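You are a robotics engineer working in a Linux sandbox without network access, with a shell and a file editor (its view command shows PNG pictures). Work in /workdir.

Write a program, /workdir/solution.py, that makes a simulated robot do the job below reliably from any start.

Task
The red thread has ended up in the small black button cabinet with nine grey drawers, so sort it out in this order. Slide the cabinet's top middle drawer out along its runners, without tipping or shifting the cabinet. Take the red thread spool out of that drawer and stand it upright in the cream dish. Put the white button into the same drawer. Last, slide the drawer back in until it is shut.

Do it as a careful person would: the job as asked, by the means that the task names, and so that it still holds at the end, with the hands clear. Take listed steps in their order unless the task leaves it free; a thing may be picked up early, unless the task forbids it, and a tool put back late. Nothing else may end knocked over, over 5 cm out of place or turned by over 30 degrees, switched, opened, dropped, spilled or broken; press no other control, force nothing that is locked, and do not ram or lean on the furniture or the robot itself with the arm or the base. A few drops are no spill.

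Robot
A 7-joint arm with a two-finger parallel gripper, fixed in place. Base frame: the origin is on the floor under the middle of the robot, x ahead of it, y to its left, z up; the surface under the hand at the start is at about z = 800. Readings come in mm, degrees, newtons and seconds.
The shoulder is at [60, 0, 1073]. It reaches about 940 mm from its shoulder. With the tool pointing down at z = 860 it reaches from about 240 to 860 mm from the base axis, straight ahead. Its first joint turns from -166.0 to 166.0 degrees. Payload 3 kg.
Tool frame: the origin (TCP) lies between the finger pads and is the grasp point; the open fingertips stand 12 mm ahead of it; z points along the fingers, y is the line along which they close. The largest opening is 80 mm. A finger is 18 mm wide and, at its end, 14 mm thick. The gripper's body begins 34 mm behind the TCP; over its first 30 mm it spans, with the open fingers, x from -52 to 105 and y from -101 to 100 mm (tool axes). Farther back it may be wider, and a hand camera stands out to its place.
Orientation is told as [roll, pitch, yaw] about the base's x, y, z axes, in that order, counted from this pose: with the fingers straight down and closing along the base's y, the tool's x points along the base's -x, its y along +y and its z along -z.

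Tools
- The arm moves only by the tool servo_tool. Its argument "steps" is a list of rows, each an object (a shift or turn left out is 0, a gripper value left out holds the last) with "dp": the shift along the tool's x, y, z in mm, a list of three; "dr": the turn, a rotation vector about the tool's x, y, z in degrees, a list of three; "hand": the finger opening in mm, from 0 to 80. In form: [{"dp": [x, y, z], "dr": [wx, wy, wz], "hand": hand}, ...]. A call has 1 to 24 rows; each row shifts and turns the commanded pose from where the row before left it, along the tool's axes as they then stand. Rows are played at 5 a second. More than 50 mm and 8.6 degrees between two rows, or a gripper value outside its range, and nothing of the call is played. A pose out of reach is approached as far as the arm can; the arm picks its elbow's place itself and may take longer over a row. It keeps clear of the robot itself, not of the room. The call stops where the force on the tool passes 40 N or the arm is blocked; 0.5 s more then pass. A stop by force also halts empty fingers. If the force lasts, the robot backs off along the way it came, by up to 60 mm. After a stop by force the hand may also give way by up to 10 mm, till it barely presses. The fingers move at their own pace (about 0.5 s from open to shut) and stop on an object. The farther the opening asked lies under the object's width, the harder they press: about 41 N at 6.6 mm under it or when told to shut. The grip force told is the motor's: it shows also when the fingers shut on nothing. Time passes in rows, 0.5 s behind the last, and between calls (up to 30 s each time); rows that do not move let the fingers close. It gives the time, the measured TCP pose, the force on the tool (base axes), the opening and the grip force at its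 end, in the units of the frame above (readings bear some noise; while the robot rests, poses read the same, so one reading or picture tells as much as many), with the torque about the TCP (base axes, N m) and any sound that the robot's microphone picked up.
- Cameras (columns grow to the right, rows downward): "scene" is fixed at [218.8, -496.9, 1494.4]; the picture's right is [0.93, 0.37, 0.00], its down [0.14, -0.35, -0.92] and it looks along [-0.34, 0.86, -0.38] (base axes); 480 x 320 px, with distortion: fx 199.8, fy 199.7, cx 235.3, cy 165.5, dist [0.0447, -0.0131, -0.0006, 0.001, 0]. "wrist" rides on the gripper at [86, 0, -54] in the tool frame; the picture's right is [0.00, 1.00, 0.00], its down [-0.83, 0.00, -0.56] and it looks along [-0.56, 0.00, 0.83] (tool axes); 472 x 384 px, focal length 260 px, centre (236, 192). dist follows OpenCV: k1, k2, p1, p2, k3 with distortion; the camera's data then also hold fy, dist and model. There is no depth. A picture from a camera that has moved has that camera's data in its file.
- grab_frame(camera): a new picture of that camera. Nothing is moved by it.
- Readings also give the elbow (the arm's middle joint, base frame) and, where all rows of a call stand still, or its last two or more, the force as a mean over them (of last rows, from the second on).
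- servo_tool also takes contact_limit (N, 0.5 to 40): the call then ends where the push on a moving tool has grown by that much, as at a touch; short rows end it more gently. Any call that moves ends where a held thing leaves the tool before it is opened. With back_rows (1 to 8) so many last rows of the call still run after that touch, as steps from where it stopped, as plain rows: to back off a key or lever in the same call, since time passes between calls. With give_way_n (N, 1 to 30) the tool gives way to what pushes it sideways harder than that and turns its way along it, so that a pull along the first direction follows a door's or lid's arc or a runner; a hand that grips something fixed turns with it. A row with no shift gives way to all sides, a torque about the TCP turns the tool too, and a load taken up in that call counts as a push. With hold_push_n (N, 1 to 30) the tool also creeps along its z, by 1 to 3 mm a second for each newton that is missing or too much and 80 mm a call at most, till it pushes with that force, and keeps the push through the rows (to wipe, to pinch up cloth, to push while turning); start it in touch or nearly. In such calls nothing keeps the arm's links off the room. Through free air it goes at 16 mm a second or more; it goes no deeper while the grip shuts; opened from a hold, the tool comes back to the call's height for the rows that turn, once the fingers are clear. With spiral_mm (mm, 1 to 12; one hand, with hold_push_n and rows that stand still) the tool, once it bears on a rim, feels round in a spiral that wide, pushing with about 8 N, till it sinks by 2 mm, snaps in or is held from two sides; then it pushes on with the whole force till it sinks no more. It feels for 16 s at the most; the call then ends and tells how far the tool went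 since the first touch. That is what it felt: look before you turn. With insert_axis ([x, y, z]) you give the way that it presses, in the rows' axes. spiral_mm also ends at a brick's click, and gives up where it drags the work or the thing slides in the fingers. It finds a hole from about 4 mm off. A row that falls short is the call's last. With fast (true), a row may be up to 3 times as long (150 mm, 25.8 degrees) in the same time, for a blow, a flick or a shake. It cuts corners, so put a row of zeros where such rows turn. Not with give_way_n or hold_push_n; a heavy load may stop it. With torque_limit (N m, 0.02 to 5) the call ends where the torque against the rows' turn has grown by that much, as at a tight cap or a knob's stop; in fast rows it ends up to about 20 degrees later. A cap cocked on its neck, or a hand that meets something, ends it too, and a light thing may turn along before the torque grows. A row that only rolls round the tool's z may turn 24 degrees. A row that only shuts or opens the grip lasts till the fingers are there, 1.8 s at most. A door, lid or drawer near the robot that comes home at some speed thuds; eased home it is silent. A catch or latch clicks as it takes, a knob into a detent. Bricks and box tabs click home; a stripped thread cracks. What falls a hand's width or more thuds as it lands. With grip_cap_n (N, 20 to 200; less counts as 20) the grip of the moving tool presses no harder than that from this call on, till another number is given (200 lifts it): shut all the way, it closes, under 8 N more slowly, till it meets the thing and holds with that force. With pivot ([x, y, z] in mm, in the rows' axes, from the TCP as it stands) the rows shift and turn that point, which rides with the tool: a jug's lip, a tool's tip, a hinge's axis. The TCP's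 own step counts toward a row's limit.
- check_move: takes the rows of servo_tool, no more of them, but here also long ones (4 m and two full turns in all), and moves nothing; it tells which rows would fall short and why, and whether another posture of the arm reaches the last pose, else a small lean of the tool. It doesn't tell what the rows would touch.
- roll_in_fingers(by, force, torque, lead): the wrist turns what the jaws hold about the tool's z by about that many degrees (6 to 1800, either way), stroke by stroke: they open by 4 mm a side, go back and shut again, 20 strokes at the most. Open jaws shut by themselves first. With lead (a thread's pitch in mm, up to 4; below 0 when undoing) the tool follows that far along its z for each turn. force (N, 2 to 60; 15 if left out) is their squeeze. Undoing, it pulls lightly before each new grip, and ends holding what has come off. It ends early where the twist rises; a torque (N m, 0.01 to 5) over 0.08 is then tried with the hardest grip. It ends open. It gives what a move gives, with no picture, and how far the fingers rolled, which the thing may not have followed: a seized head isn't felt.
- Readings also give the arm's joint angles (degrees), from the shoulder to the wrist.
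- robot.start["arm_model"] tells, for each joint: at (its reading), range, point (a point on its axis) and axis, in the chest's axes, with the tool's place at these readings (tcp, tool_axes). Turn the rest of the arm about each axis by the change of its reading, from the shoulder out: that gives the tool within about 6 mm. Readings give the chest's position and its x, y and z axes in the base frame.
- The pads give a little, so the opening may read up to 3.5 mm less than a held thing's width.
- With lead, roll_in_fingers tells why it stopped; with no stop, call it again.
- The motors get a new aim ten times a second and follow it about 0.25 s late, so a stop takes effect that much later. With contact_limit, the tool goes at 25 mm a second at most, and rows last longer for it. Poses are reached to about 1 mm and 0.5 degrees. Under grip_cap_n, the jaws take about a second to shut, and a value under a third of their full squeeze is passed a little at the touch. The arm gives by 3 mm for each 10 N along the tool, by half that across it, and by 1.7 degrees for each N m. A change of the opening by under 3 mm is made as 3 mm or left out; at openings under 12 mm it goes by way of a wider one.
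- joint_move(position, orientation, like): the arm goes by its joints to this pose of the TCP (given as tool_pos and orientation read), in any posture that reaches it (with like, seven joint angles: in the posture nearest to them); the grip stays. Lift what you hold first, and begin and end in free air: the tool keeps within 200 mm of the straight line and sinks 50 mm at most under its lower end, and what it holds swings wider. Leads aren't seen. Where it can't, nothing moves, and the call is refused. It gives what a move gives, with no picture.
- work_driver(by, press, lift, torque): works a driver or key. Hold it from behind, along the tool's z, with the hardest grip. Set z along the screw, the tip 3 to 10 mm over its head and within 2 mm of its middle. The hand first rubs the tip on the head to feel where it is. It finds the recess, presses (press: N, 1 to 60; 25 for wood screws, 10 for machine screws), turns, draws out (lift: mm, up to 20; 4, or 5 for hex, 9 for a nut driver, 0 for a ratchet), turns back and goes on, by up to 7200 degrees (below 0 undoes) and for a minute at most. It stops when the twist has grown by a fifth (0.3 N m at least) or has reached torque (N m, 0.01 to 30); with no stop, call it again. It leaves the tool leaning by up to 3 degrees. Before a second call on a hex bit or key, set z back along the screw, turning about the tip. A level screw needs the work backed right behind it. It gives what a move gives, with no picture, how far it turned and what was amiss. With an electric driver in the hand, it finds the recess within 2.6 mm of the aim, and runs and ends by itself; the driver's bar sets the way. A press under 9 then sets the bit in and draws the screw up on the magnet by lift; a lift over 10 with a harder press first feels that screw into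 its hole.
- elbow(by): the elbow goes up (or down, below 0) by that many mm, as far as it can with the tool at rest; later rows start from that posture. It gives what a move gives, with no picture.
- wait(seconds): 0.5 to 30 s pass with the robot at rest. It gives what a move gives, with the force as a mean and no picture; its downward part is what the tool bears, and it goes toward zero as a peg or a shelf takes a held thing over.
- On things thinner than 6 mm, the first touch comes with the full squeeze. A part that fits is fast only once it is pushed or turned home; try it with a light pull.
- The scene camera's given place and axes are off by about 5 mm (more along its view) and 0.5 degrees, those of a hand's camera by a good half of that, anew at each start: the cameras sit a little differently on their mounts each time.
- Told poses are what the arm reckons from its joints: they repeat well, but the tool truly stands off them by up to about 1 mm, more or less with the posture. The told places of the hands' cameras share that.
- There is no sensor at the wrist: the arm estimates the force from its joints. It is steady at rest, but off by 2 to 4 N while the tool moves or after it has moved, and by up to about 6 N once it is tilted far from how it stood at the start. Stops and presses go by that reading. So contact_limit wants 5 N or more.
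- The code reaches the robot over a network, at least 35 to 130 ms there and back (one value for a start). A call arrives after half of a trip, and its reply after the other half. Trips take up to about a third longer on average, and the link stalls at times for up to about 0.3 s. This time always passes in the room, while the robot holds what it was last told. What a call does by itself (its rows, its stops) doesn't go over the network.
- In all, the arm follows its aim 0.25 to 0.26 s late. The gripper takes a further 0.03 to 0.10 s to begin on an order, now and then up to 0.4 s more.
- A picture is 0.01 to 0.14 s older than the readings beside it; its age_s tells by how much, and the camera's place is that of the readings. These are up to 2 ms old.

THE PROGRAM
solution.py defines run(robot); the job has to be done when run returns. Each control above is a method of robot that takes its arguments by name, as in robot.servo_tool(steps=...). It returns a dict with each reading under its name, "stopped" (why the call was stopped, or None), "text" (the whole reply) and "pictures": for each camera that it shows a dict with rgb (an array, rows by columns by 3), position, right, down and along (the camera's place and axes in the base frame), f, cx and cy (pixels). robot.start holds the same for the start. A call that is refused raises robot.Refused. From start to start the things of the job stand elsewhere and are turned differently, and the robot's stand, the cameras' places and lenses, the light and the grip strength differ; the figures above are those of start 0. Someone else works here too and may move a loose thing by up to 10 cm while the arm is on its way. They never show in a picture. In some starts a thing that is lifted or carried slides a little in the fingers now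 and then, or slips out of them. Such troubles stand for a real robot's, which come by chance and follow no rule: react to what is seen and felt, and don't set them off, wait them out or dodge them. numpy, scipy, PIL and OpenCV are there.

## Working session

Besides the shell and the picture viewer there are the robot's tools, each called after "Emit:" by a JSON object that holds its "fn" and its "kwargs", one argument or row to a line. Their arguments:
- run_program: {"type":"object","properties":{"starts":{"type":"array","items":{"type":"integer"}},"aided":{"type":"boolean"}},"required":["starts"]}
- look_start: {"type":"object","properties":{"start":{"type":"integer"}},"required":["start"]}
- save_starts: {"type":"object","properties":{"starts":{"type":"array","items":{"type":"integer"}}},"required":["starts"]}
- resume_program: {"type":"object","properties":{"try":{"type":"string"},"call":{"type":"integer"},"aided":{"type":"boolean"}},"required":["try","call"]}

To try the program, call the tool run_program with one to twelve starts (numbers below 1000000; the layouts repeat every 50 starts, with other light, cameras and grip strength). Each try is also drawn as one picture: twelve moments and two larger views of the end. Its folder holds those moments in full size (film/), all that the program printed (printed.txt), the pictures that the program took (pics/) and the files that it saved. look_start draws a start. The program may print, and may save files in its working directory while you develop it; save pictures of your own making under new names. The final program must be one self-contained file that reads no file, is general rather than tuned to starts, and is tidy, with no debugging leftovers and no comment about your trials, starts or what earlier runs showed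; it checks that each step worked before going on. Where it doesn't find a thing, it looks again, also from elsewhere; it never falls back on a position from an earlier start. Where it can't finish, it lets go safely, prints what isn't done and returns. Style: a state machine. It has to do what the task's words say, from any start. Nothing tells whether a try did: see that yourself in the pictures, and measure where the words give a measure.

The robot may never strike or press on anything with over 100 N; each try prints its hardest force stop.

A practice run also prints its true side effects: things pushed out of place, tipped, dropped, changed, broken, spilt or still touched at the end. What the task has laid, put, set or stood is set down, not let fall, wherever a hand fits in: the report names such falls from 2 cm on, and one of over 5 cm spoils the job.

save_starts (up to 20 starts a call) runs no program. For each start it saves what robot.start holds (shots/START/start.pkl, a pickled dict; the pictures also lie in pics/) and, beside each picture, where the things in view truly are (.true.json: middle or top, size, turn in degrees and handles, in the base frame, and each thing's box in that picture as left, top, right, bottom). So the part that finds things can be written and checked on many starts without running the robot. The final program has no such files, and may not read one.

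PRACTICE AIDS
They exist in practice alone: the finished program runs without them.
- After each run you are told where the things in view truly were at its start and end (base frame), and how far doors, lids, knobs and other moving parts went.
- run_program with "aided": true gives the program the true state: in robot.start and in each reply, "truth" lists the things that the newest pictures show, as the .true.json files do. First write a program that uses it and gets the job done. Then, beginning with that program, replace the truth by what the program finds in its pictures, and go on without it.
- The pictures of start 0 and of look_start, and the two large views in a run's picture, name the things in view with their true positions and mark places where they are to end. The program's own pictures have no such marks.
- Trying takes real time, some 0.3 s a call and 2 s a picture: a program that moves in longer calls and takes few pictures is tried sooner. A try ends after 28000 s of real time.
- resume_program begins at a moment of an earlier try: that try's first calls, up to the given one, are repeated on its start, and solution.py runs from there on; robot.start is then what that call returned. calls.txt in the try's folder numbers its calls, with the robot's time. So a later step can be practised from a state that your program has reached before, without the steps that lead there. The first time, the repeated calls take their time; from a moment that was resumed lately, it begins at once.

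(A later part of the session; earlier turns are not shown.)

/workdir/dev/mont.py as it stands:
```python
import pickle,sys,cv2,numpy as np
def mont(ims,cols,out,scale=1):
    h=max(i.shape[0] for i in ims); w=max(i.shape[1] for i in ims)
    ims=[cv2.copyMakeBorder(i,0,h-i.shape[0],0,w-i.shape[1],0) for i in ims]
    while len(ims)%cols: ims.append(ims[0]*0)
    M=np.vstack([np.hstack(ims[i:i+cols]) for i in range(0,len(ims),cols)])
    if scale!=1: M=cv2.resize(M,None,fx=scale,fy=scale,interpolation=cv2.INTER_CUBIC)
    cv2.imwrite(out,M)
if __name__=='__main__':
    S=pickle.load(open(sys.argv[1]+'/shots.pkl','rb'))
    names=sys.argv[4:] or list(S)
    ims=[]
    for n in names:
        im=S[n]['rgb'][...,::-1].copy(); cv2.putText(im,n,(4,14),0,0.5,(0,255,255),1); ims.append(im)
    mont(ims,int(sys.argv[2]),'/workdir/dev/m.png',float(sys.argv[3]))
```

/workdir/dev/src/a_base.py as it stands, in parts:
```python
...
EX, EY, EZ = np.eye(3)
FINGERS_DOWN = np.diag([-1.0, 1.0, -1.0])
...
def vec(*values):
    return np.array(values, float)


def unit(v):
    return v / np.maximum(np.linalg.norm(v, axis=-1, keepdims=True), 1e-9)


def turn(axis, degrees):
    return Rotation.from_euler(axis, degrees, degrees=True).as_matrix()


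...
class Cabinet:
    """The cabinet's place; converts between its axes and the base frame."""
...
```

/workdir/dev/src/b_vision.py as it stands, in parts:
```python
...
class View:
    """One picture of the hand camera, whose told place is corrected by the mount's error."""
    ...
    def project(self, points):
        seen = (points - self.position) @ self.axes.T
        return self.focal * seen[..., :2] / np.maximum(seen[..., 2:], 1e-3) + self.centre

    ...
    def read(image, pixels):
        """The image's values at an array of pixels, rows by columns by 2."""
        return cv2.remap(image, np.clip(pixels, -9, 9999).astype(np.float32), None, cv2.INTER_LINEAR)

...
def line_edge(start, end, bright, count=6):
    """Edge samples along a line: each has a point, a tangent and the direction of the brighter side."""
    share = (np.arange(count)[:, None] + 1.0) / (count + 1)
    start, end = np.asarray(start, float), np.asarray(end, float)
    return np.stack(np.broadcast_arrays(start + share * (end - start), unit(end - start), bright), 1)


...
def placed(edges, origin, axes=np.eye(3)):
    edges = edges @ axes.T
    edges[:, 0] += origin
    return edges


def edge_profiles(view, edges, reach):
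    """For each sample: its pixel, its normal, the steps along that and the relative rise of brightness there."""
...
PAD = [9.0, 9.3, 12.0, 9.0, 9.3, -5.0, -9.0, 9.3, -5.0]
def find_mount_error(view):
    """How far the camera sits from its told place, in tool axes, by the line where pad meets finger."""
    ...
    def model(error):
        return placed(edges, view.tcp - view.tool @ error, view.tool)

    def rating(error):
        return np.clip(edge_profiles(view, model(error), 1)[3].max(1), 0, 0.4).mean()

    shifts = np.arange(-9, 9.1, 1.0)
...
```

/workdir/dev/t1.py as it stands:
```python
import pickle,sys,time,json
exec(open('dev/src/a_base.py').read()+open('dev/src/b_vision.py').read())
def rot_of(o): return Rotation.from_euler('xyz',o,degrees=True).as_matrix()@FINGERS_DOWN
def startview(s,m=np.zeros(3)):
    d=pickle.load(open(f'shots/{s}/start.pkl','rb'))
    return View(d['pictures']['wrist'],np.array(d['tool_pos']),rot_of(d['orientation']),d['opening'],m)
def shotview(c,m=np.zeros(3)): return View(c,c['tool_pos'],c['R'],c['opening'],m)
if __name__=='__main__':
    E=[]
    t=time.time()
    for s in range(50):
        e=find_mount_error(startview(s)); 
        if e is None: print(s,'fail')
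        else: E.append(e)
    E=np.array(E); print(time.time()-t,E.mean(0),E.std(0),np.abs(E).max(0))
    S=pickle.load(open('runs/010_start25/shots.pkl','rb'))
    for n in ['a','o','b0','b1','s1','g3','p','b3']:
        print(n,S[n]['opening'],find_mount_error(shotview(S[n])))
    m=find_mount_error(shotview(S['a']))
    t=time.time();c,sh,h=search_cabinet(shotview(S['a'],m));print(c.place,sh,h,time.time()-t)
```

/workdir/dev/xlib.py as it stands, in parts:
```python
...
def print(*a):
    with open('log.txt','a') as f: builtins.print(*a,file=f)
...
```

Emit:
{"fn": "run_program", "kwargs": {
  "starts": [1,4,5,7,10,12,13,23,27,35,37,45],
  "aided": true
}}

```text
start 1: the program ran to its end; ended at 27 s after 20 calls; force stops 0; side effects: none; picture: runs/011_start1/film.png
truly, at the start (base frame, mm): top centre drawer of the button cabinet middle [330.0, 718.0, 987.0], slid to 0.0 (shut 0.0, open 115.0); button dish top [382.0, 525.0, 806.0], turned -175.0 degrees; button middle [264.0, 604.0, 802.0], turned -118.0 degrees; top left drawer of the button cabinet middle [231.0, 718.0, 987.0], slid to 0.0 (shut 0.0, open 115.0)
truly, at the end (base frame, mm): top centre drawer of the button cabinet middle [330.0, 718.0, 987.0], slid to 0.0 (shut 0.0, open 115.0); button dish top [382.0, 525.0, 806.0], turned -175.0 degrees
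truly, parts that move: top centre drawer of the button cabinet slides from 0 (shut) to 115 (open) mm: 0 at the start, 0 to 0 on the way, 0 at the end; top left drawer of the button cabinet slides from 0 (shut) to 115 (open) mm: 0 at the start, 0 to 0 on the way, 0 at the end; top right drawer of the button cabinet slides from 0 (shut) to 115 (open) mm: 0 at the start, 0 to 0 on the way, 0 at the end; middle centre drawer of the button cabinet slides from 0 (shut) to 115 (open) mm: 0 at the start, 0 to 0 on the way, 0 at the end; middle left drawer of the button cabinet slides from 0 (shut) to 115 (open) mm: 0 at the start, 0 to 0 on the way, 0 at the end; middle right drawer of the button cabinet slides from 0 (shut) to 115 (open) mm: 0 at the start, 0 to 0 on the way, 0 at the end; bottom centre drawer of the button cabinet slides from 0 (shut) to 115 (open) mm: 0 at the start, 0 to 0 on the way, 0 at the end; bottom left drawer of the button cabinet slides from 0 (shut) to 115 (open) mm: 0 at the start, 0 to 0 on the way, 0 at the end

start 4: the program ran to its end; ended at 25 s after 20 calls; force stops 0; side effects: none; picture: runs/011_start4/film.png
truly, at the start (base frame, mm): top centre drawer of the button cabinet middle [230.0, 668.0, 987.0], slid to 0.0 (shut 0.0, open 115.0); button dish top [307.0, 475.0, 806.0], turned 75.0 degrees; button middle [130.0, 325.0, 802.0], turned 94.0 degrees; top left drawer of the button cabinet middle [131.0, 668.0, 987.0], slid to 0.0 (shut 0.0, open 115.0)
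truly, at the end (base frame, mm): top centre drawer of the button cabinet middle [230.0, 668.0, 987.0], slid to 0.0 (shut 0.0, open 115.0); button dish top [307.0, 475.0, 806.0], turned 75.0 degrees; button middle [130.0, 325.0, 802.0], turned 94.0 degrees; button middle [450.0, 370.0, 802.0], turned -90.0 degrees; button dish middle [307.0, 475.0, 813.0], turned 75.0 degrees
truly, parts that move: top centre drawer of the button cabinet slides from 0 (shut) to 115 (open) mm: 0 at the start, 0 to 0 on the way, 0 at the end; top left drawer of the button cabinet slides from 0 (shut) to 115 (open) mm: 0 at the start, 0 to 0 on the way, 0 at the end; top right drawer of the button cabinet slides from 0 (shut) to 115 (open) mm: 0 at the start, 0 to 0 on the way, 0 at the end; middle centre drawer of the button cabinet slides from 0 (shut) to 115 (open) mm: 0 at the start, 0 to 0 on the way, 0 at the end; middle left drawer of the button cabinet slides from 0 (shut) to 115 (open) mm: 0 at the start, 0 to 0 on the way, 0 at the end; middle right drawer of the button cabinet slides from 0 (shut) to 115 (open) mm: 0 at the start, 0 to 0 on the way, 0 at the end; bottom centre drawer of the button cabinet slides from 0 (shut) to 115 (open) mm: 0 at the start, 0 to 0 on the way, 0 at the end; bottom left drawer of the button cabinet slides from 0 (shut) to 115 (open) mm: 0 at the start, 0 to 0 on the way, 0 at the end

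start 5: the program ran to its end; ended at 29 s after 20 calls; force stops 0; side effects: none; picture: runs/011_start5/film.png
truly, at the start (base frame, mm): top centre drawer of the button cabinet middle [230.0, 768.0, 987.0], slid to 0.0 (shut 0.0, open 115.0); button dish top [287.0, 609.0, 806.0], turned -166.0 degrees
truly, at the end (base frame, mm): top centre drawer of the button cabinet middle [230.0, 768.0, 987.0], slid to 0.0 (shut 0.0, open 115.0); button dish top [287.0, 609.0, 806.0], turned -166.0 degrees
truly, parts that move: top centre drawer of the button cabinet slides from 0 (shut) to 115 (open) mm: 0 at the start, 0 to 0 on the way, 0 at the end; top right drawer of the button cabinet slides from 0 (shut) to 115 (open) mm: 0 at the start, 0 to 0 on the way, 0 at the end; top left drawer of the button cabinet slides from 0 (shut) to 115 (open) mm: 0 at the start, 0 to 0 on the way, 0 at the end; middle centre drawer of the button cabinet slides from 0 (shut) to 115 (open) mm: 0 at the start, 0 to 0 on the way, 0 at the end; middle right drawer of the button cabinet slides from 0 (shut) to 115 (open) mm: 0 at the start, 0 to 0 on the way, 0 at the end; middle left drawer of the button cabinet slides from 0 (shut) to 115 (open) mm: 0 at the start, 0 to 0 on the way, 0 at the end; bottom centre drawer of the button cabinet slides from 0 (shut) to 115 (open) mm: 0 at the start, 0 to 0 on the way, 0 at the end; bottom right drawer of the button cabinet slides from 0 (shut) to 115 (open) mm: 0 at the start, 0 to 0 on the way, 0 at the end

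start 7: the program ran to its end; ended at 0 s after 0 calls; force stops 0; side effects: none; picture: runs/011_start7/film.png
truly, at the start (base frame, mm): top centre drawer of the button cabinet middle [280.0, 718.0, 987.0], slid to 0.0 (shut 0.0, open 115.0); button dish top [369.0, 550.0, 806.0], turned -54.0 degrees
truly, at the end (base frame, mm): top centre drawer of the button cabinet middle [280.0, 718.0, 987.0], slid to 0.0 (shut 0.0, open 115.0); button dish top [369.0, 550.0, 806.0], turned -54.0 degrees
truly, parts that move: top centre drawer of the button cabinet slides from 0 (shut) to 115 (open) mm: 0 at the start, 0 to 0 on the way, 0 at the end
CRASH b,sh,h=search_cabinet(arm.view_of(robot.start)); dbg('start',cab.place,sh,float(h))
                            ~~~~~~~~~~~^^^^^^^^^^^^^
  File "solution.py", line 297, in view_of
    return View(reply["pictures"]["wrist"], self.tcp, self.tool, self.opening, self.mount)
  File "solution.py", line 69, in __init__
    self.position = np.asarray(picture["position"], float) + tool @ mount
                                                             ~~~~~^~~~~~~
ValueError: matmul: Input operand 1 does not have enough dimensions (has 0, gufunc core with signature (n?,k),(k,m?)->(n?,m?) requires 1)

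start 10: the program ran to its end; ended at 28 s after 20 calls; force stops 0; side effects: none; picture: runs/011_start10/film.png
truly, at the start (base frame, mm): top centre drawer of the button cabinet middle [230.0, 718.0, 987.0], slid to 0.0 (shut 0.0, open 115.0); button dish top [322.0, 475.0, 806.0], turned -87.0 degrees; button middle [199.0, 488.0, 802.0], turned 56.0 degrees; top left drawer of the button cabinet middle [131.0, 718.0, 987.0], slid to 0.0 (shut 0.0, open 115.0)
truly, at the end (base frame, mm): top centre drawer of the button cabinet middle [230.0, 718.0, 987.0], slid to 0.0 (shut 0.0, open 115.0); button dish top [322.0, 475.0, 806.0], turned -87.0 degrees; button middle [199.0, 488.0, 802.0], turned 56.0 degrees
truly, parts that move: top centre drawer of the button cabinet slides from 0 (shut) to 115 (open) mm: 0 at the start, 0 to 0 on the way, 0 at the end; top left drawer of the button cabinet slides from 0 (shut) to 115 (open) mm: 0 at the start, 0 to 0 on the way, 0 at the end; top right drawer of the button cabinet slides from 0 (shut) to 115 (open) mm: 0 at the start, 0 to 0 on the way, 0 at the end; middle centre drawer of the button cabinet slides from 0 (shut) to 115 (open) mm: 0 at the start, 0 to 0 on the way, 0 at the end; middle left drawer of the button cabinet slides from 0 (shut) to 115 (open) mm: 0 at the start, 0 to 0 on the way, 0 at the end; middle right drawer of the button cabinet slides from 0 (shut) to 115 (open) mm: 0 at the start, 0 to 0 on the way, 0 at the end; bottom centre drawer of the button cabinet slides from 0 (shut) to 115 (open) mm: 0 at the start, 0 to 0 on the way, 0 at the end; bottom right drawer of the button cabinet slides from 0 (shut) to 115 (open) mm: 0 at the start, 0 to 0 on the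 way, 0 at the end

start 12: the program ran to its end; ended at 0 s after 0 calls; force stops 0; side effects: none; picture: runs/011_start12/film.png
truly, at the start (base frame, mm): top centre drawer of the button cabinet middle [330.0, 768.0, 987.0], slid to 0.0 (shut 0.0, open 115.0); button dish top [438.0, 463.0, 806.0], turned -8.0 degrees; button middle [279.0, 499.0, 802.0], turned 128.0 degrees
truly, at the end (base frame, mm): top centre drawer of the button cabinet middle [330.0, 768.0, 987.0], slid to 0.0 (shut 0.0, open 115.0); button dish top [438.0, 463.0, 806.0], turned -8.0 degrees; button middle [279.0, 499.0, 802.0], turned 128.0 degrees
truly, parts that move: top centre drawer of the button cabinet slides from 0 (shut) to 115 (open) mm: 0 at the start, 0 to 0 on the way, 0 at the end
CRASH b,sh,h=search_cabinet(arm.view_of(robot.start)); dbg('start',cab.place,sh,float(h))
                            ~~~~~~~~~~~^^^^^^^^^^^^^
  File "solution.py", line 297, in view_of
    return View(reply["pictures"]["wrist"], self.tcp, self.tool, self.opening, self.mount)
  File "solution.py", line 69, in __init__
    self.position = np.asarray(picture["position"], float) + tool @ mount
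                                                             ~~~~~^~~~~~~
ValueError: matmul: Input operand 1 does not have enough dimensions (has 0, gufunc core with signature (n?,k),(k,m?)->(n?,m?) requires 1)

start 13: the program ran to its end; ended at 26 s after 20 calls; force stops 0; side effects: none; picture: runs/011_start13/film.png
truly, at the start (base frame, mm): top centre drawer of the button cabinet middle [280.0, 768.0, 987.0], slid to 0.0 (shut 0.0, open 115.0); button dish top [188.0, 613.0, 806.0], turned 76.0 degrees; button middle [233.0, 441.0, 802.0], turned -132.0 degrees
truly, at the end (base frame, mm): top centre drawer of the button cabinet middle [280.0, 768.0, 987.0], slid to 0.0 (shut 0.0, open 115.0); button dish top [188.0, 613.0, 806.0], turned 76.0 degrees; button middle [233.0, 441.0, 802.0], turned -132.0 degrees
truly, parts that move: top centre drawer of the button cabinet slides from 0 (shut) to 115 (open) mm: 0 at the start, 0 to 0 on the way, 0 at the end; top left drawer of the button cabinet slides from 0 (shut) to 115 (open) mm: 0 at the start, 0 to 0 on the way, 0 at the end; top right drawer of the button cabinet slides from 0 (shut) to 115 (open) mm: 0 at the start, 0 to 0 on the way, 0 at the end; middle centre drawer of the button cabinet slides from 0 (shut) to 115 (open) mm: 0 at the start, 0 to 0 on the way, 0 at the end; middle left drawer of the button cabinet slides from 0 (shut) to 115 (open) mm: 0 at the start, 0 to 0 on the way, 0 at the end; middle right drawer of the button cabinet slides from 0 (shut) to 115 (open) mm: 0 at the start, 0 to 0 on the way, 0 at the end; bottom centre drawer of the button cabinet slides from 0 (shut) to 115 (open) mm: 0 at the start, 0 to 0 on the way, 0 at the end;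 bottom left drawer of the button cabinet slides from 0 (shut) to 115 (open) mm: 0 at the start, 0 to 0 on the way, 0 at the end

start 23: the program ran to its end; ended at 25 s after 20 calls; force stops 0; side effects: none; picture: runs/011_start23/film.png
truly, at the start (base frame, mm): top centre drawer of the button cabinet middle [280.0, 668.0, 987.0], slid to 0.0 (shut 0.0, open 115.0); button dish top [375.0, 422.0, 806.0], turned 93.0 degrees; button middle [256.0, 339.0, 802.0], turned -122.0 degrees; top left drawer of the button cabinet middle [181.0, 668.0, 987.0], slid to 0.0 (shut 0.0, open 115.0); top right drawer of the button cabinet middle [379.0, 668.0, 987.0], slid to 0.0 (shut 0.0, open 115.0); button cabinet middle [280.0, 675.0, 920.0], turned -90.0 degrees; middle centre drawer of the button cabinet middle [280.0, 668.0, 908.0], slid to 0.0 (shut 0.0, open 115.0); middle left drawer of the button cabinet middle [181.0, 668.0, 908.0], slid to 0.0 (shut 0.0, open 115.0); middle right drawer of the button cabinet middle [379.0, 668.0, 908.0], slid to 0.0 (shut 0.0, open 115.0)
truly, at the end (base frame, mm): top centre drawer of the button cabinet middle [280.0, 668.0, 987.0], slid to 0.0 (shut 0.0, open 115.0); button dish top [375.0, 422.0, 806.0], turned 93.0 degrees
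truly, parts that move: top centre drawer of the button cabinet slides from 0 (shut) to 115 (open) mm: 0 at the start, 0 to 0 on the way, 0 at the end; top left drawer of the button cabinet slides from 0 (shut) to 115 (open) mm: 0 at the start, 0 to 0 on the way, 0 at the end; top right drawer of the button cabinet slides from 0 (shut) to 115 (open) mm: 0 at the start, 0 to 0 on the way, 0 at the end; middle centre drawer of the button cabinet slides from 0 (shut) to 115 (open) mm: 0 at the start, 0 to 0 on the way, 0 at the end; middle left drawer of the button cabinet slides from 0 (shut) to 115 (open) mm: 0 at the start, 0 to 0 on the way, 0 at the end; middle right drawer of the button cabinet slides from 0 (shut) to 115 (open) mm: 0 at the start, 0 to 0 on the way, 0 at the end; bottom centre drawer of the button cabinet slides from 0 (shut) to 115 (open) mm: 0 at the start, 0 to 0 on the way, 0 at the end; bottom left drawer of the button cabinet slides from 0 (shut) to 115 (open) mm: 0 at the start, 0 to 0 on the way, 0 at the end

start 27: the program ran to its end; ended at 29 s after 20 calls; force stops 0; side effects: none; picture: runs/011_start27/film.png
truly, at the start (base frame, mm): top centre drawer of the button cabinet middle [230.0, 768.0, 987.0], slid to 0.0 (shut 0.0, open 115.0); button dish top [227.0, 467.0, 806.0], turned -7.0 degrees; button middle [187.0, 667.0, 802.0], turned 109.0 degrees; top left drawer of the button cabinet middle [131.0, 768.0, 987.0], slid to 0.0 (shut 0.0, open 115.0)
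truly, at the end (base frame, mm): top centre drawer of the button cabinet middle [230.0, 768.0, 987.0], slid to 0.0 (shut 0.0, open 115.0); button dish top [227.0, 467.0, 806.0], turned -7.0 degrees; button middle [187.0, 667.0, 802.0], turned 109.0 degrees
truly, parts that move: top centre drawer of the button cabinet slides from 0 (shut) to 115 (open) mm: 0 at the start, 0 to 0 on the way, 0 at the end; top left drawer of the button cabinet slides from 0 (shut) to 115 (open) mm: 0 at the start, 0 to 0 on the way, 0 at the end; top right drawer of the button cabinet slides from 0 (shut) to 115 (open) mm: 0 at the start, 0 to 0 on the way, 0 at the end; middle centre drawer of the button cabinet slides from 0 (shut) to 115 (open) mm: 0 at the start, 0 to 0 on the way, 0 at the end; middle left drawer of the button cabinet slides from 0 (shut) to 115 (open) mm: 0 at the start, 0 to 0 on the way, 0 at the end; middle right drawer of the button cabinet slides from 0 (shut) to 115 (open) mm: 0 at the start, 0 to 0 on the way, 0 at the end; bottom centre drawer of the button cabinet slides from 0 (shut) to 115 (open) mm: 0 at the start, 0 to 0 on the way, 0 at the end; bottom left drawer of the button cabinet slides from 0 (shut) to 115 (open) mm: 0 at the start, 0 to 0 on the way, 0 at the end

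start 35: the program ran to its end; ended at 27 s after 20 calls; force stops 0; side effects: none; picture: runs/011_start35/film.png
truly, at the start (base frame, mm): top centre drawer of the button cabinet middle [230.0, 668.0, 987.0], slid to 0.0 (shut 0.0, open 115.0); button dish top [271.0, 369.0, 806.0], turned -89.0 degrees; button middle [213.0, 500.0, 802.0], turned -161.0 degrees; top left drawer of the button cabinet middle [131.0, 668.0, 987.0], slid to 0.0 (shut 0.0, open 115.0); middle left drawer of the button cabinet middle [131.0, 668.0, 908.0], slid to 0.0 (shut 0.0, open 115.0); top right drawer of the button cabinet middle [329.0, 668.0, 987.0], slid to 0.0 (shut 0.0, open 115.0); middle centre drawer of the button cabinet middle [230.0, 668.0, 908.0], slid to 0.0 (shut 0.0, open 115.0); button cabinet middle [230.0, 675.0, 920.0], turned -90.0 degrees
truly, at the end (base frame, mm): top centre drawer of the button cabinet middle [230.0, 668.0, 987.0], slid to 0.0 (shut 0.0, open 115.0); button dish top [271.0, 369.0, 806.0], turned -89.0 degrees
truly, parts that move: top centre drawer of the button cabinet slides from 0 (shut) to 115 (open) mm: 0 at the start, 0 to 0 on the way, 0 at the end; top left drawer of the button cabinet slides from 0 (shut) to 115 (open) mm: 0 at the start, 0 to 0 on the way, 0 at the end; middle left drawer of the button cabinet slides from 0 (shut) to 115 (open) mm: 0 at the start, 0 to 0 on the way, 0 at the end; top right drawer of the button cabinet slides from 0 (shut) to 115 (open) mm: 0 at the start, 0 to 0 on the way, 0 at the end; middle centre drawer of the button cabinet slides from 0 (shut) to 115 (open) mm: 0 at the start, 0 to 0 on the way, 0 at the end; middle right drawer of the button cabinet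 slides from 0 (shut) to 115 (open) mm: 0 at the start, 0 to 0 on the way, 0 at the end; bottom centre drawer of the button cabinet slides from 0 (shut) to 115 (open) mm: 0 at the start, 0 to 0 on the way, 0 at the end; bottom left drawer of the button cabinet slides from 0 (shut) to 115 (open) mm: 0 at the start, 0 to 0 on the way, 0 at the end

start 37: the program ran to its end; ended at 28 s after 20 calls; force stops 0; side effects: none; picture: runs/011_start37/film.png
truly, at the start (base frame, mm): top centre drawer of the button cabinet middle [330.0, 718.0, 987.0], slid to 0.0 (shut 0.0, open 115.0); button dish top [407.0, 486.0, 806.0], turned 39.0 degrees
truly, at the end (base frame, mm): top centre drawer of the button cabinet middle [330.0, 718.0, 987.0], slid to 0.0 (shut 0.0, open 115.0); button dish top [407.0, 486.0, 806.0], turned 39.0 degrees
truly, parts that move: top centre drawer of the button cabinet slides from 0 (shut) to 115 (open) mm: 0 at the start, 0 to 0 on the way, 0 at the end; top left drawer of the button cabinet slides from 0 (shut) to 115 (open) mm: 0 at the start, 0 to 0 on the way, 0 at the end; top right drawer of the button cabinet slides from 0 (shut) to 115 (open) mm: 0 at the start, 0 to 0 on the way, 0 at the end; middle centre drawer of the button cabinet slides from 0 (shut) to 115 (open) mm: 0 at the start, 0 to 0 on the way, 0 at the end; middle left drawer of the button cabinet slides from 0 (shut) to 115 (open) mm: 0 at the start, 0 to 0 on the way, 0 at the end; middle right drawer of the button cabinet slides from 0 (shut) to 115 (open) mm: 0 at the start, 0 to 0 on the way, 0 at the end; bottom centre drawer of the button cabinet slides from 0 (shut) to 115 (open) mm: 0 at the start, 0 to 0 on the way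, 0 at the end; bottom left drawer of the button cabinet slides from 0 (shut) to 115 (open) mm: 0 at the start, 0 to 0 on the way, 0 at the end

start 45: the program ran to its end; ended at 26 s after 20 calls; force stops 0; side effects: none; picture: runs/011_start45/film.png
truly, at the start (base frame, mm): top centre drawer of the button cabinet middle [330.0, 718.0, 987.0], slid to 0.0 (shut 0.0, open 115.0); button dish top [250.0, 462.0, 806.0], turned 179.0 degrees; button middle [413.0, 586.0, 802.0], turned 163.0 degrees
truly, at the end (base frame, mm): button dish top [250.0, 462.0, 806.0], turned 179.0 degrees
truly, parts that move: top centre drawer of the button cabinet slides from 0 (shut) to 115 (open) mm: 0 at the start, 0 to 0 on the way, 0 at the end; top left drawer of the button cabinet slides from 0 (shut) to 115 (open) mm: 0 at the start, 0 to 0 on the way, 0 at the end; top right drawer of the button cabinet slides from 0 (shut) to 115 (open) mm: 0 at the start, 0 to 0 on the way, 0 at the end; middle centre drawer of the button cabinet slides from 0 (shut) to 115 (open) mm: 0 at the start, 0 to 0 on the way, 0 at the end; middle left drawer of the button cabinet slides from 0 (shut) to 115 (open) mm: 0 at the start, 0 to 0 on the way, 0 at the end; middle right drawer of the button cabinet slides from 0 (shut) to 115 (open) mm: 0 at the start, 0 to 0 on the way, 0 at the end; bottom centre drawer of the button cabinet slides from 0 (shut) to 115 (open) mm: 0 at the start, 0 to 0 on the way, 0 at the end; bottom left drawer of the button cabinet slides from 0 (shut) to 115 (open) mm: 0 at the start, 0 to 0 on the way, 0 at the end
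```

```bash
cd /workdir; for s in 1 4 5 10 13 23 27 35 37 45; do echo "== $s"; grep -v "^  #" runs/011_start$s/log.txt; done; grep servo runs/011_start5/log.txt; python3 dev/t1.py 2>&1 | head -12
```

```text
== 1
mount [-0.6, -1.3, 0.6]
start [830.1, 313.2, 800.2, -140.3] 0.0 0.27
scan 60 [328.3, 644.4, 799.2, -0.3] 0.95 0.52
scan 120 [330.2, 644.2, 798.6, -0.1] 0.95 0.48
over [329.8, 645.8, 798.4, -0.2] 1.0 [0.2, -1.2, 0.5]
near [329.0, 646.5, 798.5, -0.0] 0.93 [0.4, -2.1, -0.0]
pre [329.2, 646.0, 799.0, -0.0] 0.94 [-0.0, -1.3, 0.5]
== 4
mount [3.5, 1.0, -1.1]
start [-284.8, 145.9, 800.2, -122.3] 0.0 0.28
scan 60 [230.1, 592.7, 799.8, -0.4] 0.89 0.62
scan 120 [231.5, 593.1, 799.3, -0.3] 0.92 0.46
over [232.6, 596.2, 797.1, -0.2] 1.0 [3.8, 1.5, -1.3]
near [231.4, 596.8, 798.2, -0.3] 1.0 [3.7, 1.2, -1.6]
pre [230.4, 596.5, 798.2, -0.3] 0.95 [3.3, 1.0, -1.8]
== 5
mount [-0.0, -1.0, 3.1]
start [1045.0, 89.8, 800.0, -83.3] 0.0 0.29
scan 60 [229.8, 694.5, 799.0, 0.3] 1.0 0.54
scan 120 [229.9, 695.9, 798.9, 0.2] 1.0 0.67
over [230.2, 696.4, 800.0, 0.5] 1.0 [0.4, -0.5, 3.7]
near [229.1, 696.9, 799.3, 0.6] 0.96 [0.3, -0.5, 3.3]
pre [229.6, 697.3, 799.3, 0.6] 0.99 [-0.1, 0.0, 3.5]
== 10
mount [3.0, 2.1, -6.5]
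start [-336.2, 229.7, 800.4, -140.5] 0.0 0.27
scan 60 [228.9, 645.5, 799.1, -0.3] 0.87 0.52
scan 120 [229.7, 645.0, 798.2, -0.2] 0.94 0.46
over [230.2, 646.7, 799.1, -0.2] 1.0 [3.0, 1.8, -6.6]
near [228.8, 646.3, 799.4, -0.1] 0.99 [2.5, 1.4, -6.6]
pre [228.9, 646.4, 799.4, -0.2] 0.98 [2.7, 2.0, -6.7]
== 13
mount [-2.2, 2.1, 3.3]
start [779.9, 28.7, 806.4, -91.0] 0.0 0.25
scan 60 [279.4, 695.2, 796.4, -0.4] 1.0 0.64
scan 120 [281.6, 694.2, 794.8, -0.0] 1.0 0.64
over [279.8, 694.1, 797.7, 0.0] 1.0 [-2.6, 1.4, 2.9]
near [279.4, 694.8, 798.0, -0.1] 0.99 [-2.9, 1.7, 3.6]
pre [279.4, 694.6, 798.3, -0.0] 0.94 [-3.0, 1.7, 3.4]
== 23
mount [-2.1, 2.3, -3.3]
start [661.5, 941.7, 800.0, -90.1] 0.0 0.31
scan 60 [280.8, 597.3, 798.3, -0.4] 0.95 0.7
scan 120 [280.0, 596.3, 798.4, -0.3] 0.95 0.63
over [280.0, 597.4, 799.9, -0.2] 1.0 [-2.8, 1.8, -2.8]
near [279.3, 596.3, 799.3, -0.3] 0.97 [-2.7, 1.9, -2.8]
pre [279.1, 596.0, 799.0, -0.3] 0.91 [-2.9, 2.2, -3.0]
== 27
mount [0.3, -1.9, -0.0]
start [676.6, 353.5, 799.3, -139.3] 0.0 0.32
scan 60 [229.6, 697.4, 798.5, -0.1] 0.99 0.67
scan 120 [229.5, 696.9, 796.0, -0.1] 1.0 0.51
over [229.3, 697.1, 798.5, 0.0] 1.0 [0.3, -2.1, -0.4]
near [229.5, 696.9, 799.0, 0.0] 0.98 [0.4, -1.9, 0.1]
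pre [228.7, 696.4, 798.7, 0.1] 0.92 [0.1, -2.8, 0.3]
== 35
mount [1.4, -1.8, -3.3]
start [705.4, 307.2, 798.6, -114.7] 0.0 0.25
scan 60 [228.9, 596.7, 797.0, -0.2] 0.83 0.65
scan 120 [229.1, 595.5, 796.5, -0.2] 0.82 0.55
over [229.3, 595.2, 799.2, -0.3] 0.99 [1.0, -1.3, -2.8]
near [229.9, 595.6, 798.4, -0.2] 0.95 [0.5, -1.4, -3.4]
pre [229.9, 595.3, 798.0, -0.0] 0.9 [0.4, -1.6, -3.4]
== 37
mount [1.0, -4.6, -0.4]
start [1024.9, 45.9, 796.0, -95.7] 0.0 0.29
scan 60 [326.3, 649.6, 801.9, 0.5] 1.0 0.56
scan 120 [323.7, 647.6, 800.9, -0.0] 1.0 0.54
over [327.4, 648.3, 799.9, 0.3] 0.99 [0.8, -4.6, -0.3]
near [328.9, 647.2, 799.8, 0.6] 1.0 [0.7, -4.6, -0.2]
pre [329.9, 647.0, 799.2, 0.7] 0.95 [0.8, -4.6, -1.0]
== 45
mount [-2.5, 3.4, 2.0]
start [970.9, 55.2, 797.5, -82.0] 0.0 0.32
scan 60 [326.4, 646.5, 797.0, 0.1] 0.99 0.71
scan 120 [327.4, 645.3, 795.9, 0.3] 0.99 0.74
over [327.9, 645.4, 797.7, 0.3] 1.0 [-1.8, 3.3, 2.0]
near [329.0, 646.2, 797.8, 0.4] 0.97 [-1.6, 3.4, 2.0]
pre [329.5, 645.9, 798.1, 0.4] 0.94 [-1.9, 3.4, 1.6]
  #1 servo 4.3 [355.8, 223.2, 1279.3] [0, 0, 60] F [0.2, 0.9, -0.7] op 80.0 q [43, -32, -4, 119, -2, 93, -21] 
  #3 servo 8.2 [356.1, 222.5, 1280.1] [0, 0, 120] F [-1.5, 0.8, -1.8] op 80.0 q [57, -33, -14, 119, -8, 94, -75] 
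  #5 servo 12.9 [231.7, 504.5, 1148.9] [0, 8, 90] F [-1.4, 1.2, -1.3] op 80.0 q [61, 0, 11, 106, -2, 82, -18] 
  #7 servo 15.9 [231.7, 586.9, 1070.2] [0, -20, 90] F [-1.2, 0.7, -0.2] op 80.0 q [61, 3, 12, 121, 9, 37, -24] 
  #9 servo 17.4 [229.9, 647.8, 1051.1] [0, -35, 91] F [-1.6, 1.0, -0.8] op 67.9 q [64, 11, 12, 120, 23, 17, -35] 
  #11 servo 19.4 [232.0, 527.8, 929.7] [0, -35, 91] F [0.3, 2.5, 1.3] op 80.0 q [44, 12, 35, 136, 79, 1, -93] 
  #13 servo 20.9 [271.8, 587.6, 858.7] [0, -35, 91] F [-1.9, 1.3, 0.4] op 40.0 q [45, 32, 33, 120, 77, -4, -100] 
  #15 servo 23.5 [232.4, 497.6, 949.0] [0, 0, 90] F [0.4, 0.4, -2.0] op 40.0 q [48, 6, 23, 131, -4, 43, -17] 
  #17 servo 25.3 [171.7, 527.0, 1099.7] [0, 0, 50] F [-1.0, 0.9, -1.8] op 80.0 q [51, -3, 27, 118, 1, 65, 26] 
  #19 servo 27.3 [250.1, 400.3, 1300.3] [0, -20, 90] F [-0.8, 2.2, 0.3] op 80.0 q [57, -30, 3, 120, 12, 73, -32] 
  #20 servo 29.2 [251.2, 400.3, 1399.9] [0, -60, 110] F [-0.9, -0.2, 1.1] op 80.0 q [72, -38, -15, 124, 42, 58, -65] 
7 fail
12 fail
14 fail
38 fail
43 fail
15.284803628921509 [ 4.07207778e-01  1.58455704e-04 -7.40703494e-01] [2.64378685 2.26737004 3.09579709] [12.85399129  7.96154323  6.83030257]
a 79.9 [1.25685496 3.04540411 0.43256548]
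o 44.5 [ 1.39322063  3.04512723 -0.6499084 ]
b0 35.7 [ 1.88365446  3.31039132 -0.58820023]
b1 35.7 [ 1.65320282  3.28184665 -1.01202452]
s1 0.0 [ 13.16792343   3.14509605 -11.91342206]
g3 43.9 [ 1.77718464  3.22644395 -0.05162641]
```

```bash
cd /workdir; python3 - <<'E'
s=open('dev/src/b_vision.py').read()
s=s.replace("""        return np.clip(edge_profiles(view, model(error), 1)[3].max(1), 0, 0.4).mean()
""","""        rise = np.clip(edge_profiles(view, model(error), 1.5)[3].max(1), 0.01, 0.8)
        return np.log(rise).mean()
""")
open('dev/src/b_vision.py','w').write(s)
E
python3 dev/t1.py 2>&1 | head -12
cat > dev/rec.py <<'E'
import pickle,glob,sys,time,json,os
sys.path.insert(0,'/workdir/dev')
_src=''.join(open(f).read() for f in sorted(glob.glob('/workdir/dev/src/[a-g]_*.py')))
exec(_src)
from mont import mont
def load(d):
    out=[]
    with open(d+'/rec.pkl','rb') as f:
        while True:
            try: out.append(pickle.load(f))
            except EOFError: break
    return out
def rot_of(o): return turn('xyz',o)@FINGERS_DOWN
def rview(d,m=np.zeros(3)): return View(d['picture'],np.array(d['tool_pos']),rot_of(d['orientation']),d['opening'],m)
def startview(s,m=np.zeros(3)):
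    d=pickle.load(open(f'/workdir/shots/{s}/start.pkl','rb'))
    return View(d['pictures']['wrist'],np.array(d['tool_pos']),rot_of(d['orientation']),d['opening'],m)
def shotview(c,m=np.zeros(3)): return View(c,c['tool_pos'],c['R'],c['opening'],m)
def draw(v,edges=None,scale=2,col=(0,255,0),im=None,tag=None):
    if im is None: im=cv2.resize(v.rgb[...,::-1].astype(np.uint8),None,fx=scale,fy=scale,interpolation=cv2.INTER_CUBIC)
    if edges is not None:
        edges=np.asarray(edges,float)
        for p in v.project(edges[:,0] if edges.ndim==3 else edges.reshape(-1,3)):
            if np.abs(p).max()<3000: cv2.circle(im,tuple(((p+0.5)*scale*16-8).astype(int)),14,col,-1,cv2.LINE_AA,4)
    if tag: cv2.putText(im,str(tag),(4,14),0,0.5,(0,255,255),1)
    return im
def truecab(s):
    for c in ['scene','wrist']:
        for t in json.load(open(f'/workdir/shots/{s%50}/pics/000_{c}.true.json'))['things']:
            if 'top centre' in t['name']:
                if 'handles' in t: return Cabinet(t['handles'][0][0],t['handles'][0][1]+22,800,0)
                r=Cabinet(t['top'][0],t['top'][1]-57,800,0)
    return r
E
cat > dev/t3.py <<'E'
exec(open('/workdir/dev/rec.py').read())
class K:
    def __init__(s,m,chest):
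        s.at=np.radians(m['at']); s.pt=np.array(m['point'])+chest; s.ax=unit(np.array(m['axis'])); s.tcp=np.array(m['tcp'])+chest; s.tool=np.array(m['tool_axes']).T
    def fk(s,q):
        R=np.eye(3); t=np.zeros(3); P=[];A=[]
        Rs=Rotation.from_rotvec(s.ax*(q-s.at)[:,None]).as_matrix()
        for p,a,r in zip(s.pt,s.ax,Rs):
            P.append(R@p+t);A.append(R@a); t=t+R@(p-r@p); R=R@r
        return np.array(P),np.array(A),R@s.tcp+t,R@s.tool
    def step(s,q,p,R,W,it=2):
        for _ in range(it):
            P,A,tcp,T=s.fk(q)
            J=np.hstack([np.cross(A,tcp-P)/1000,A*0.3]).T
            e=np.concatenate([(p-tcp)/1000,0.3*Rotation.from_matrix(R@T.T).as_rotvec()])
            q=q+W@J.T@np.linalg.solve(J@W@J.T+1e-5*np.eye(6),e)
        return q
for st in (5,4,45):
  r=load(f'runs/011_start{st}')
  k=K(r[0]['arm_model'],vec(0,0,1073.2))
  prev=r[0]
  for d in r[1:]:
    if d['name']!='servo_tool': continue
    q=np.radians(prev['joint angles'])
    P,A,tcp,T=k.fk(q); pose=(tcp,T)
    for row in d['kw']['steps']:
        pose=(pose[0]+pose[1]@row['dp'],pose[1]@Rotation.from_rotvec(row['dr'],degrees=True).as_matrix())
        q=k.step(q,*pose,np.eye(7))
    print(np.round(d['joint angles']),np.round(np.degrees(q)-d['joint angles']),np.round(tcp-prev['tool_pos'],1))
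    prev=d
E
python3 dev/t3.py
```

```text
15.391480922698975 [ 0.37123258  0.21173545 -0.49996411] [2.60734683 2.29111341 3.03146096] [12.85399129  7.96154323  6.82725792]
a 79.9 [1.24941117 3.04851112 0.43033589]
o 44.5 [ 1.41344004  3.03629059 -0.67529756]
b0 35.7 [ 1.92063333  3.30111618 -0.59367647]
b1 35.7 [ 1.64858895  3.27981228 -1.01993214]
s1 0.0 None
g3 43.9 [ 1.77718464  3.22644395 -0.05162641]
p 54.7 [ 1.41213187  2.89973629 -0.02630355]
b3 20.1 [ 1.17600127  2.91425744 -1.62596   ]
[3.30081270e+02 5.94836263e+02 7.99507126e+02 1.04762794e-01] 0.9479166666666666 0.6997073 1.464646577835083
[ 43. -32.  -4. 119.  -2.  93. -21.] [ 1.  0. -1. -0. -0.  0.  0.] [ 0.2 -0.   0.2]
[ 57. -33. -14. 119.  -8.  94. -75.] [-0. -0.  0.  0.  0. -0. -0.] [-0.2  0.1  0.4]
[ 61.  -0.  11. 106.  -2.  82. -18.] [ 2. -0. -2. -0.  0.  0. -0.] [-0.2  0.2  0.6]
[ 61.   3.  12. 121.   9.  37. -24.] [ 1. -0. -1.  0.  0. -0. -0.] [0.2 0.3 0.4]
[ 64.  11.  12. 120.  23.  17. -35.] [-4.  0.  4.  0. -2. -0.  2.] [-0.7  0.3  0.1]
[ 44.  12.  35. 136.  79.   1. -93.] [ 2. -0. -2.  0. -2.  0.  2.] [ 0.5 -0.1  1. ]
[  45.   32.   33.  120.   77.   -4. -100.] [ 1. -0. -1. -0.  1.  0. -0.] [ 0.5 -0.2  0. ]
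[ 48.   6.  23. 131.  -4.  43. -17.] [-2.  0.  2.  0. -0. -0. -0.] [0.  0.2 0.6]
[ 51.  -3.  27. 118.   1.  65.  26.] [ 1.  0. -1. -0. -0.  0.  0.] [ 0.1 -0.1  0.1]
[ 57. -30.   3. 120.  12.  73. -32.] [-4. -0.  3.  0.  2. -0. -1.] [ 0.1 -0.1  0.1]
[ 72. -38. -15. 124.  42.  58. -65.] [ 1. -0. -0.  0. -0. -0.  0.] [ 0.  -0.5  0.4]
[135. -16. -17. 109.  -5.  87.  85.] [-41.  -4.  34.  -0.  11.   4. -35.] [ 0.2  0.3 -0.2]
[141. -17. -22. 108.  -6.  88.  26.] [ 2. -0. -1.  0. -0. -0.  0.] [-0. -0.  0.]
[111. -53. -35. 146. -24.  90.  28.] [ 2. -1. -1. -0. -1.  1.  2.] [ 0.4  0.  -0.4]
[106. -49. -45. 161. -49.  46.  35.] [-0.  0. -0. -0.  0. -0. -0.] [0.4 0.1 0.5]
[104. -31. -50. 158. -69.  17.  51.] [-0.  0. -0.  0.  0. -0. -0.] [-0.  -0.4 -0.7]
[  99.  -24.  -54.  168. -136.   10.  112.] [ 2. -2. -4.  1.  4.  2. -6.] [-0.7  0.2 -0.3]
[ 148.  -33. -108.  155. -148.   21.  109.] [ 13.  13.  -5.  -3. -13.  -6.  27.] [-0.2 -0.3 -0. ]
[ 120.  -30.  -81.  167. -140.   18.  106.] [ 41.  37. -19. -24. -31. -55.  63.] [-0.1 -0.2  0.1]
[ 120.  -30.  -81.  167. -140.   18.  106.] [-35. -52.  57.  24.  93.  24. -28.] [0.6 0.2 0.2]
[  57.  -49.  -47.  163. -157.  -32.   68.] [ 2. -1. -1. -1. -2.  0.  2.] [-0.1  0.1 -0.1]
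[  63.  -54.  -52.  162. -164.  -33.   74.] [ 18. -14. -23. -10.   4. -26. -23.] [ 0.4 -0.1 -0.3]
[ 47. -31.  -3. 118.  -2.  93. -15.] [ 1. -0. -1.  0. -0. -0.  1.] [-0.2  0.3  0.2]
[ 61. -32. -12. 118.  -6.  94. -70.] [-0. -0.  0.  0.  0. -0. -0.] [ 0.1 -0.   0.2]
[ 60.  -1.   1. 108.  -4.  81. -28.] [ 2. -0. -2.  0.  0.  0. -0.] [-0.1 -0.2 -0.2]
[ 60.   1.   2. 123.  15.  39. -39.] [ 1.  0. -1.  0. -0. -0.  0.] [-0.2 -0.2 -0.4]
[ 59.   9.   7. 121.  37.  22. -56.] [ 1. -0. -1. -0.  0.  0.  0.] [-0.1  0.3  0.5]
[  55.    8.    8.  137.   79.   14. -102.] [-4.  0.  5.  0. -1. -1.  1.] [-0.2  0.3  0. ]
[  54.   27.    9.  120.   81.   12. -107.] [ 0. -0. -0. -0.  2.  0. -1.] [-0.3  0.8  1.1]
[ 56.   6.   2. 132.   0.  43. -32.] [ 1. -0. -1.  0. -0. -0.  0.] [ 0.4 -0.3  0.4]
[ 59.  -6.   7. 121.   1.  64.  16.] [ 1.  0. -2. -0. -0.  0. -1.] [-0.5 -0.  -0.2]
[ 68. -30.  -6. 120.   6.  72. -28.] [-4. -0.  3.  0.  2.  0. -1.] [ 0.  -0.   0.7]
[ 84. -41. -22. 126.  34.  53. -59.] [ 1. -0. -1. -0. -0.  0.  0.] [ 0.7 -0.7  0.6]
```

View /workdir/runs/011_start5/film.png

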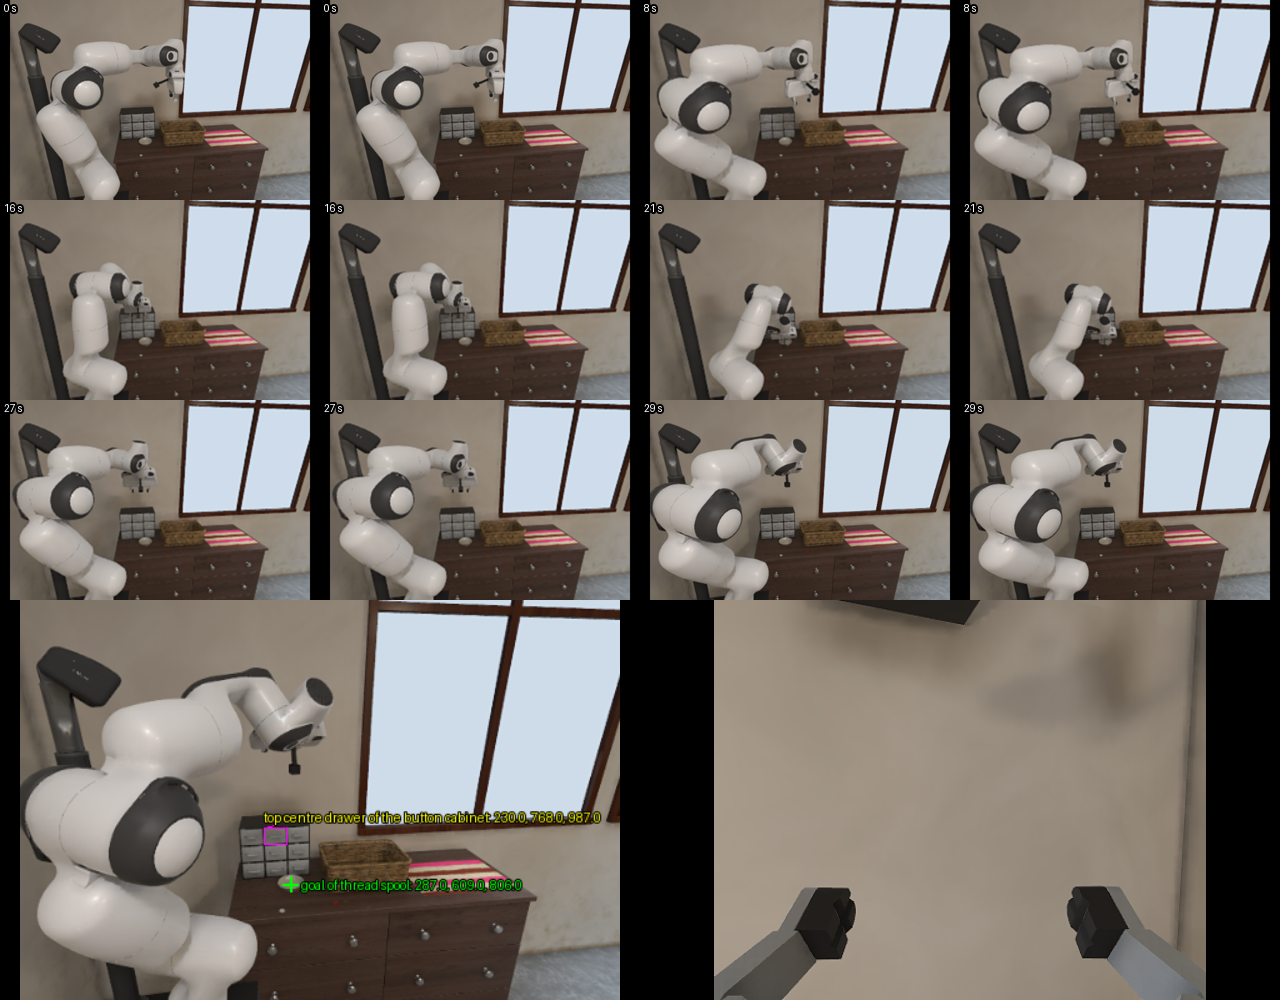

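```bash
cd /workdir; cat > dev/t4.py <<'E'
exec(open('/workdir/dev/rec.py').read())
ims=[]
for s in range(50):
    v=startview(s); e=find_mount_error(v)
    if e is None or np.abs(e).max()>6:
        print(s,e)
        edges=[]
        for side in (-1, 1):
            tip, heel, back = (np.reshape(PAD, (3, 3)) + v.opening / 2 * EY) * (1, side, 1)
            edges += [line_edge(tip, heel, side * EY, 10), line_edge(heel, back, side * EY, 10)]
        ims.append(draw(v,placed(np.vstack(edges),v.tcp-v.tool@e,v.tool),tag=s)[440:])
mont(ims,2,'dev/m.png')
E
python3 dev/t4.py; grep servo runs/011_start4/log.txt
```

```text
10 [ 3.03594889  2.0728964  -6.45550912]
15 [ 0.51885454  1.37030095 -6.19315999]
19 [12.85399129  7.96154323 -6.31775431]
31 [-1.98207633  0.73036965  6.82725792]
  #1 servo 4.8 [-139.0, 426.0, 1255.5] [0, 0, 34] F [-0.2, 0.5, -2.0] op 80.0 q [135, -16, -17, 109, -5, 87, 85] 
  #3 servo 8.6 [-138.9, 426.3, 1255.5] [0, 0, 94] F [-1.3, -0.4, -1.3] op 80.0 q [141, -17, -22, 108, -6, 88, 26] 
  #5 servo 13.0 [188.0, 272.7, 1124.2] [0, 8, 64] F [-1.3, 0.4, -0.1] op 80.0 q [111, -53, -35, 146, -24, 90, 28] 
  #7 servo 14.7 [225.3, 346.7, 1042.8] [0, -20, 64] F [0.1, -1.7, -0.8] op 80.0 q [106, -49, -45, 161, -49, 46, 35] 
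  #9 servo 16.1 [250.6, 401.9, 1025.9] [0, -35, 64] F [-0.2, -1.9, -1.0] op 68.1 q [104, -31, -50, 158, -69, 17, 51] 
  #11 servo 18.3 [196.5, 294.4, 904.1] [0, -35, 64] F [-0.1, -0.2, 0.0] op 80.0 q [99, -24, -54, 168, -136, 10, 112] 
  #13 servo 19.6 [259.1, 330.1, 832.5] [0, -35, 64] F [0.5, -0.7, -0.2] op 40.0 q [148, -33, -108, 155, -148, 21, 109] 
  #15 servo 20.6 [214.6, 293.5, 874.2] [0, -35, 64] F [1.8, 0.1, -1.7] op 40.0 q [120, -30, -81, 167, -140, 18, 106] 
  #17 servo 21.9 [214.7, 293.6, 874.3] [0, -35, 64] F [1.5, -0.2, -1.2] op 80.0 q [120, -30, -81, 167, -140, 18, 106] 
  #19 servo 24.1 [245.3, 177.7, 1057.7] [-31, -44, 121] F [1.4, -0.4, -2.0] op 80.0 q [57, -49, -47, 163, -157, -32, 68] 
  #20 servo 24.8 [244.2, 175.6, 1063.3] [-32, -46, 125] F [1.9, 0.4, -1.3] op 80.0 q [63, -54, -52, 162, -164, -33, 74] 
```

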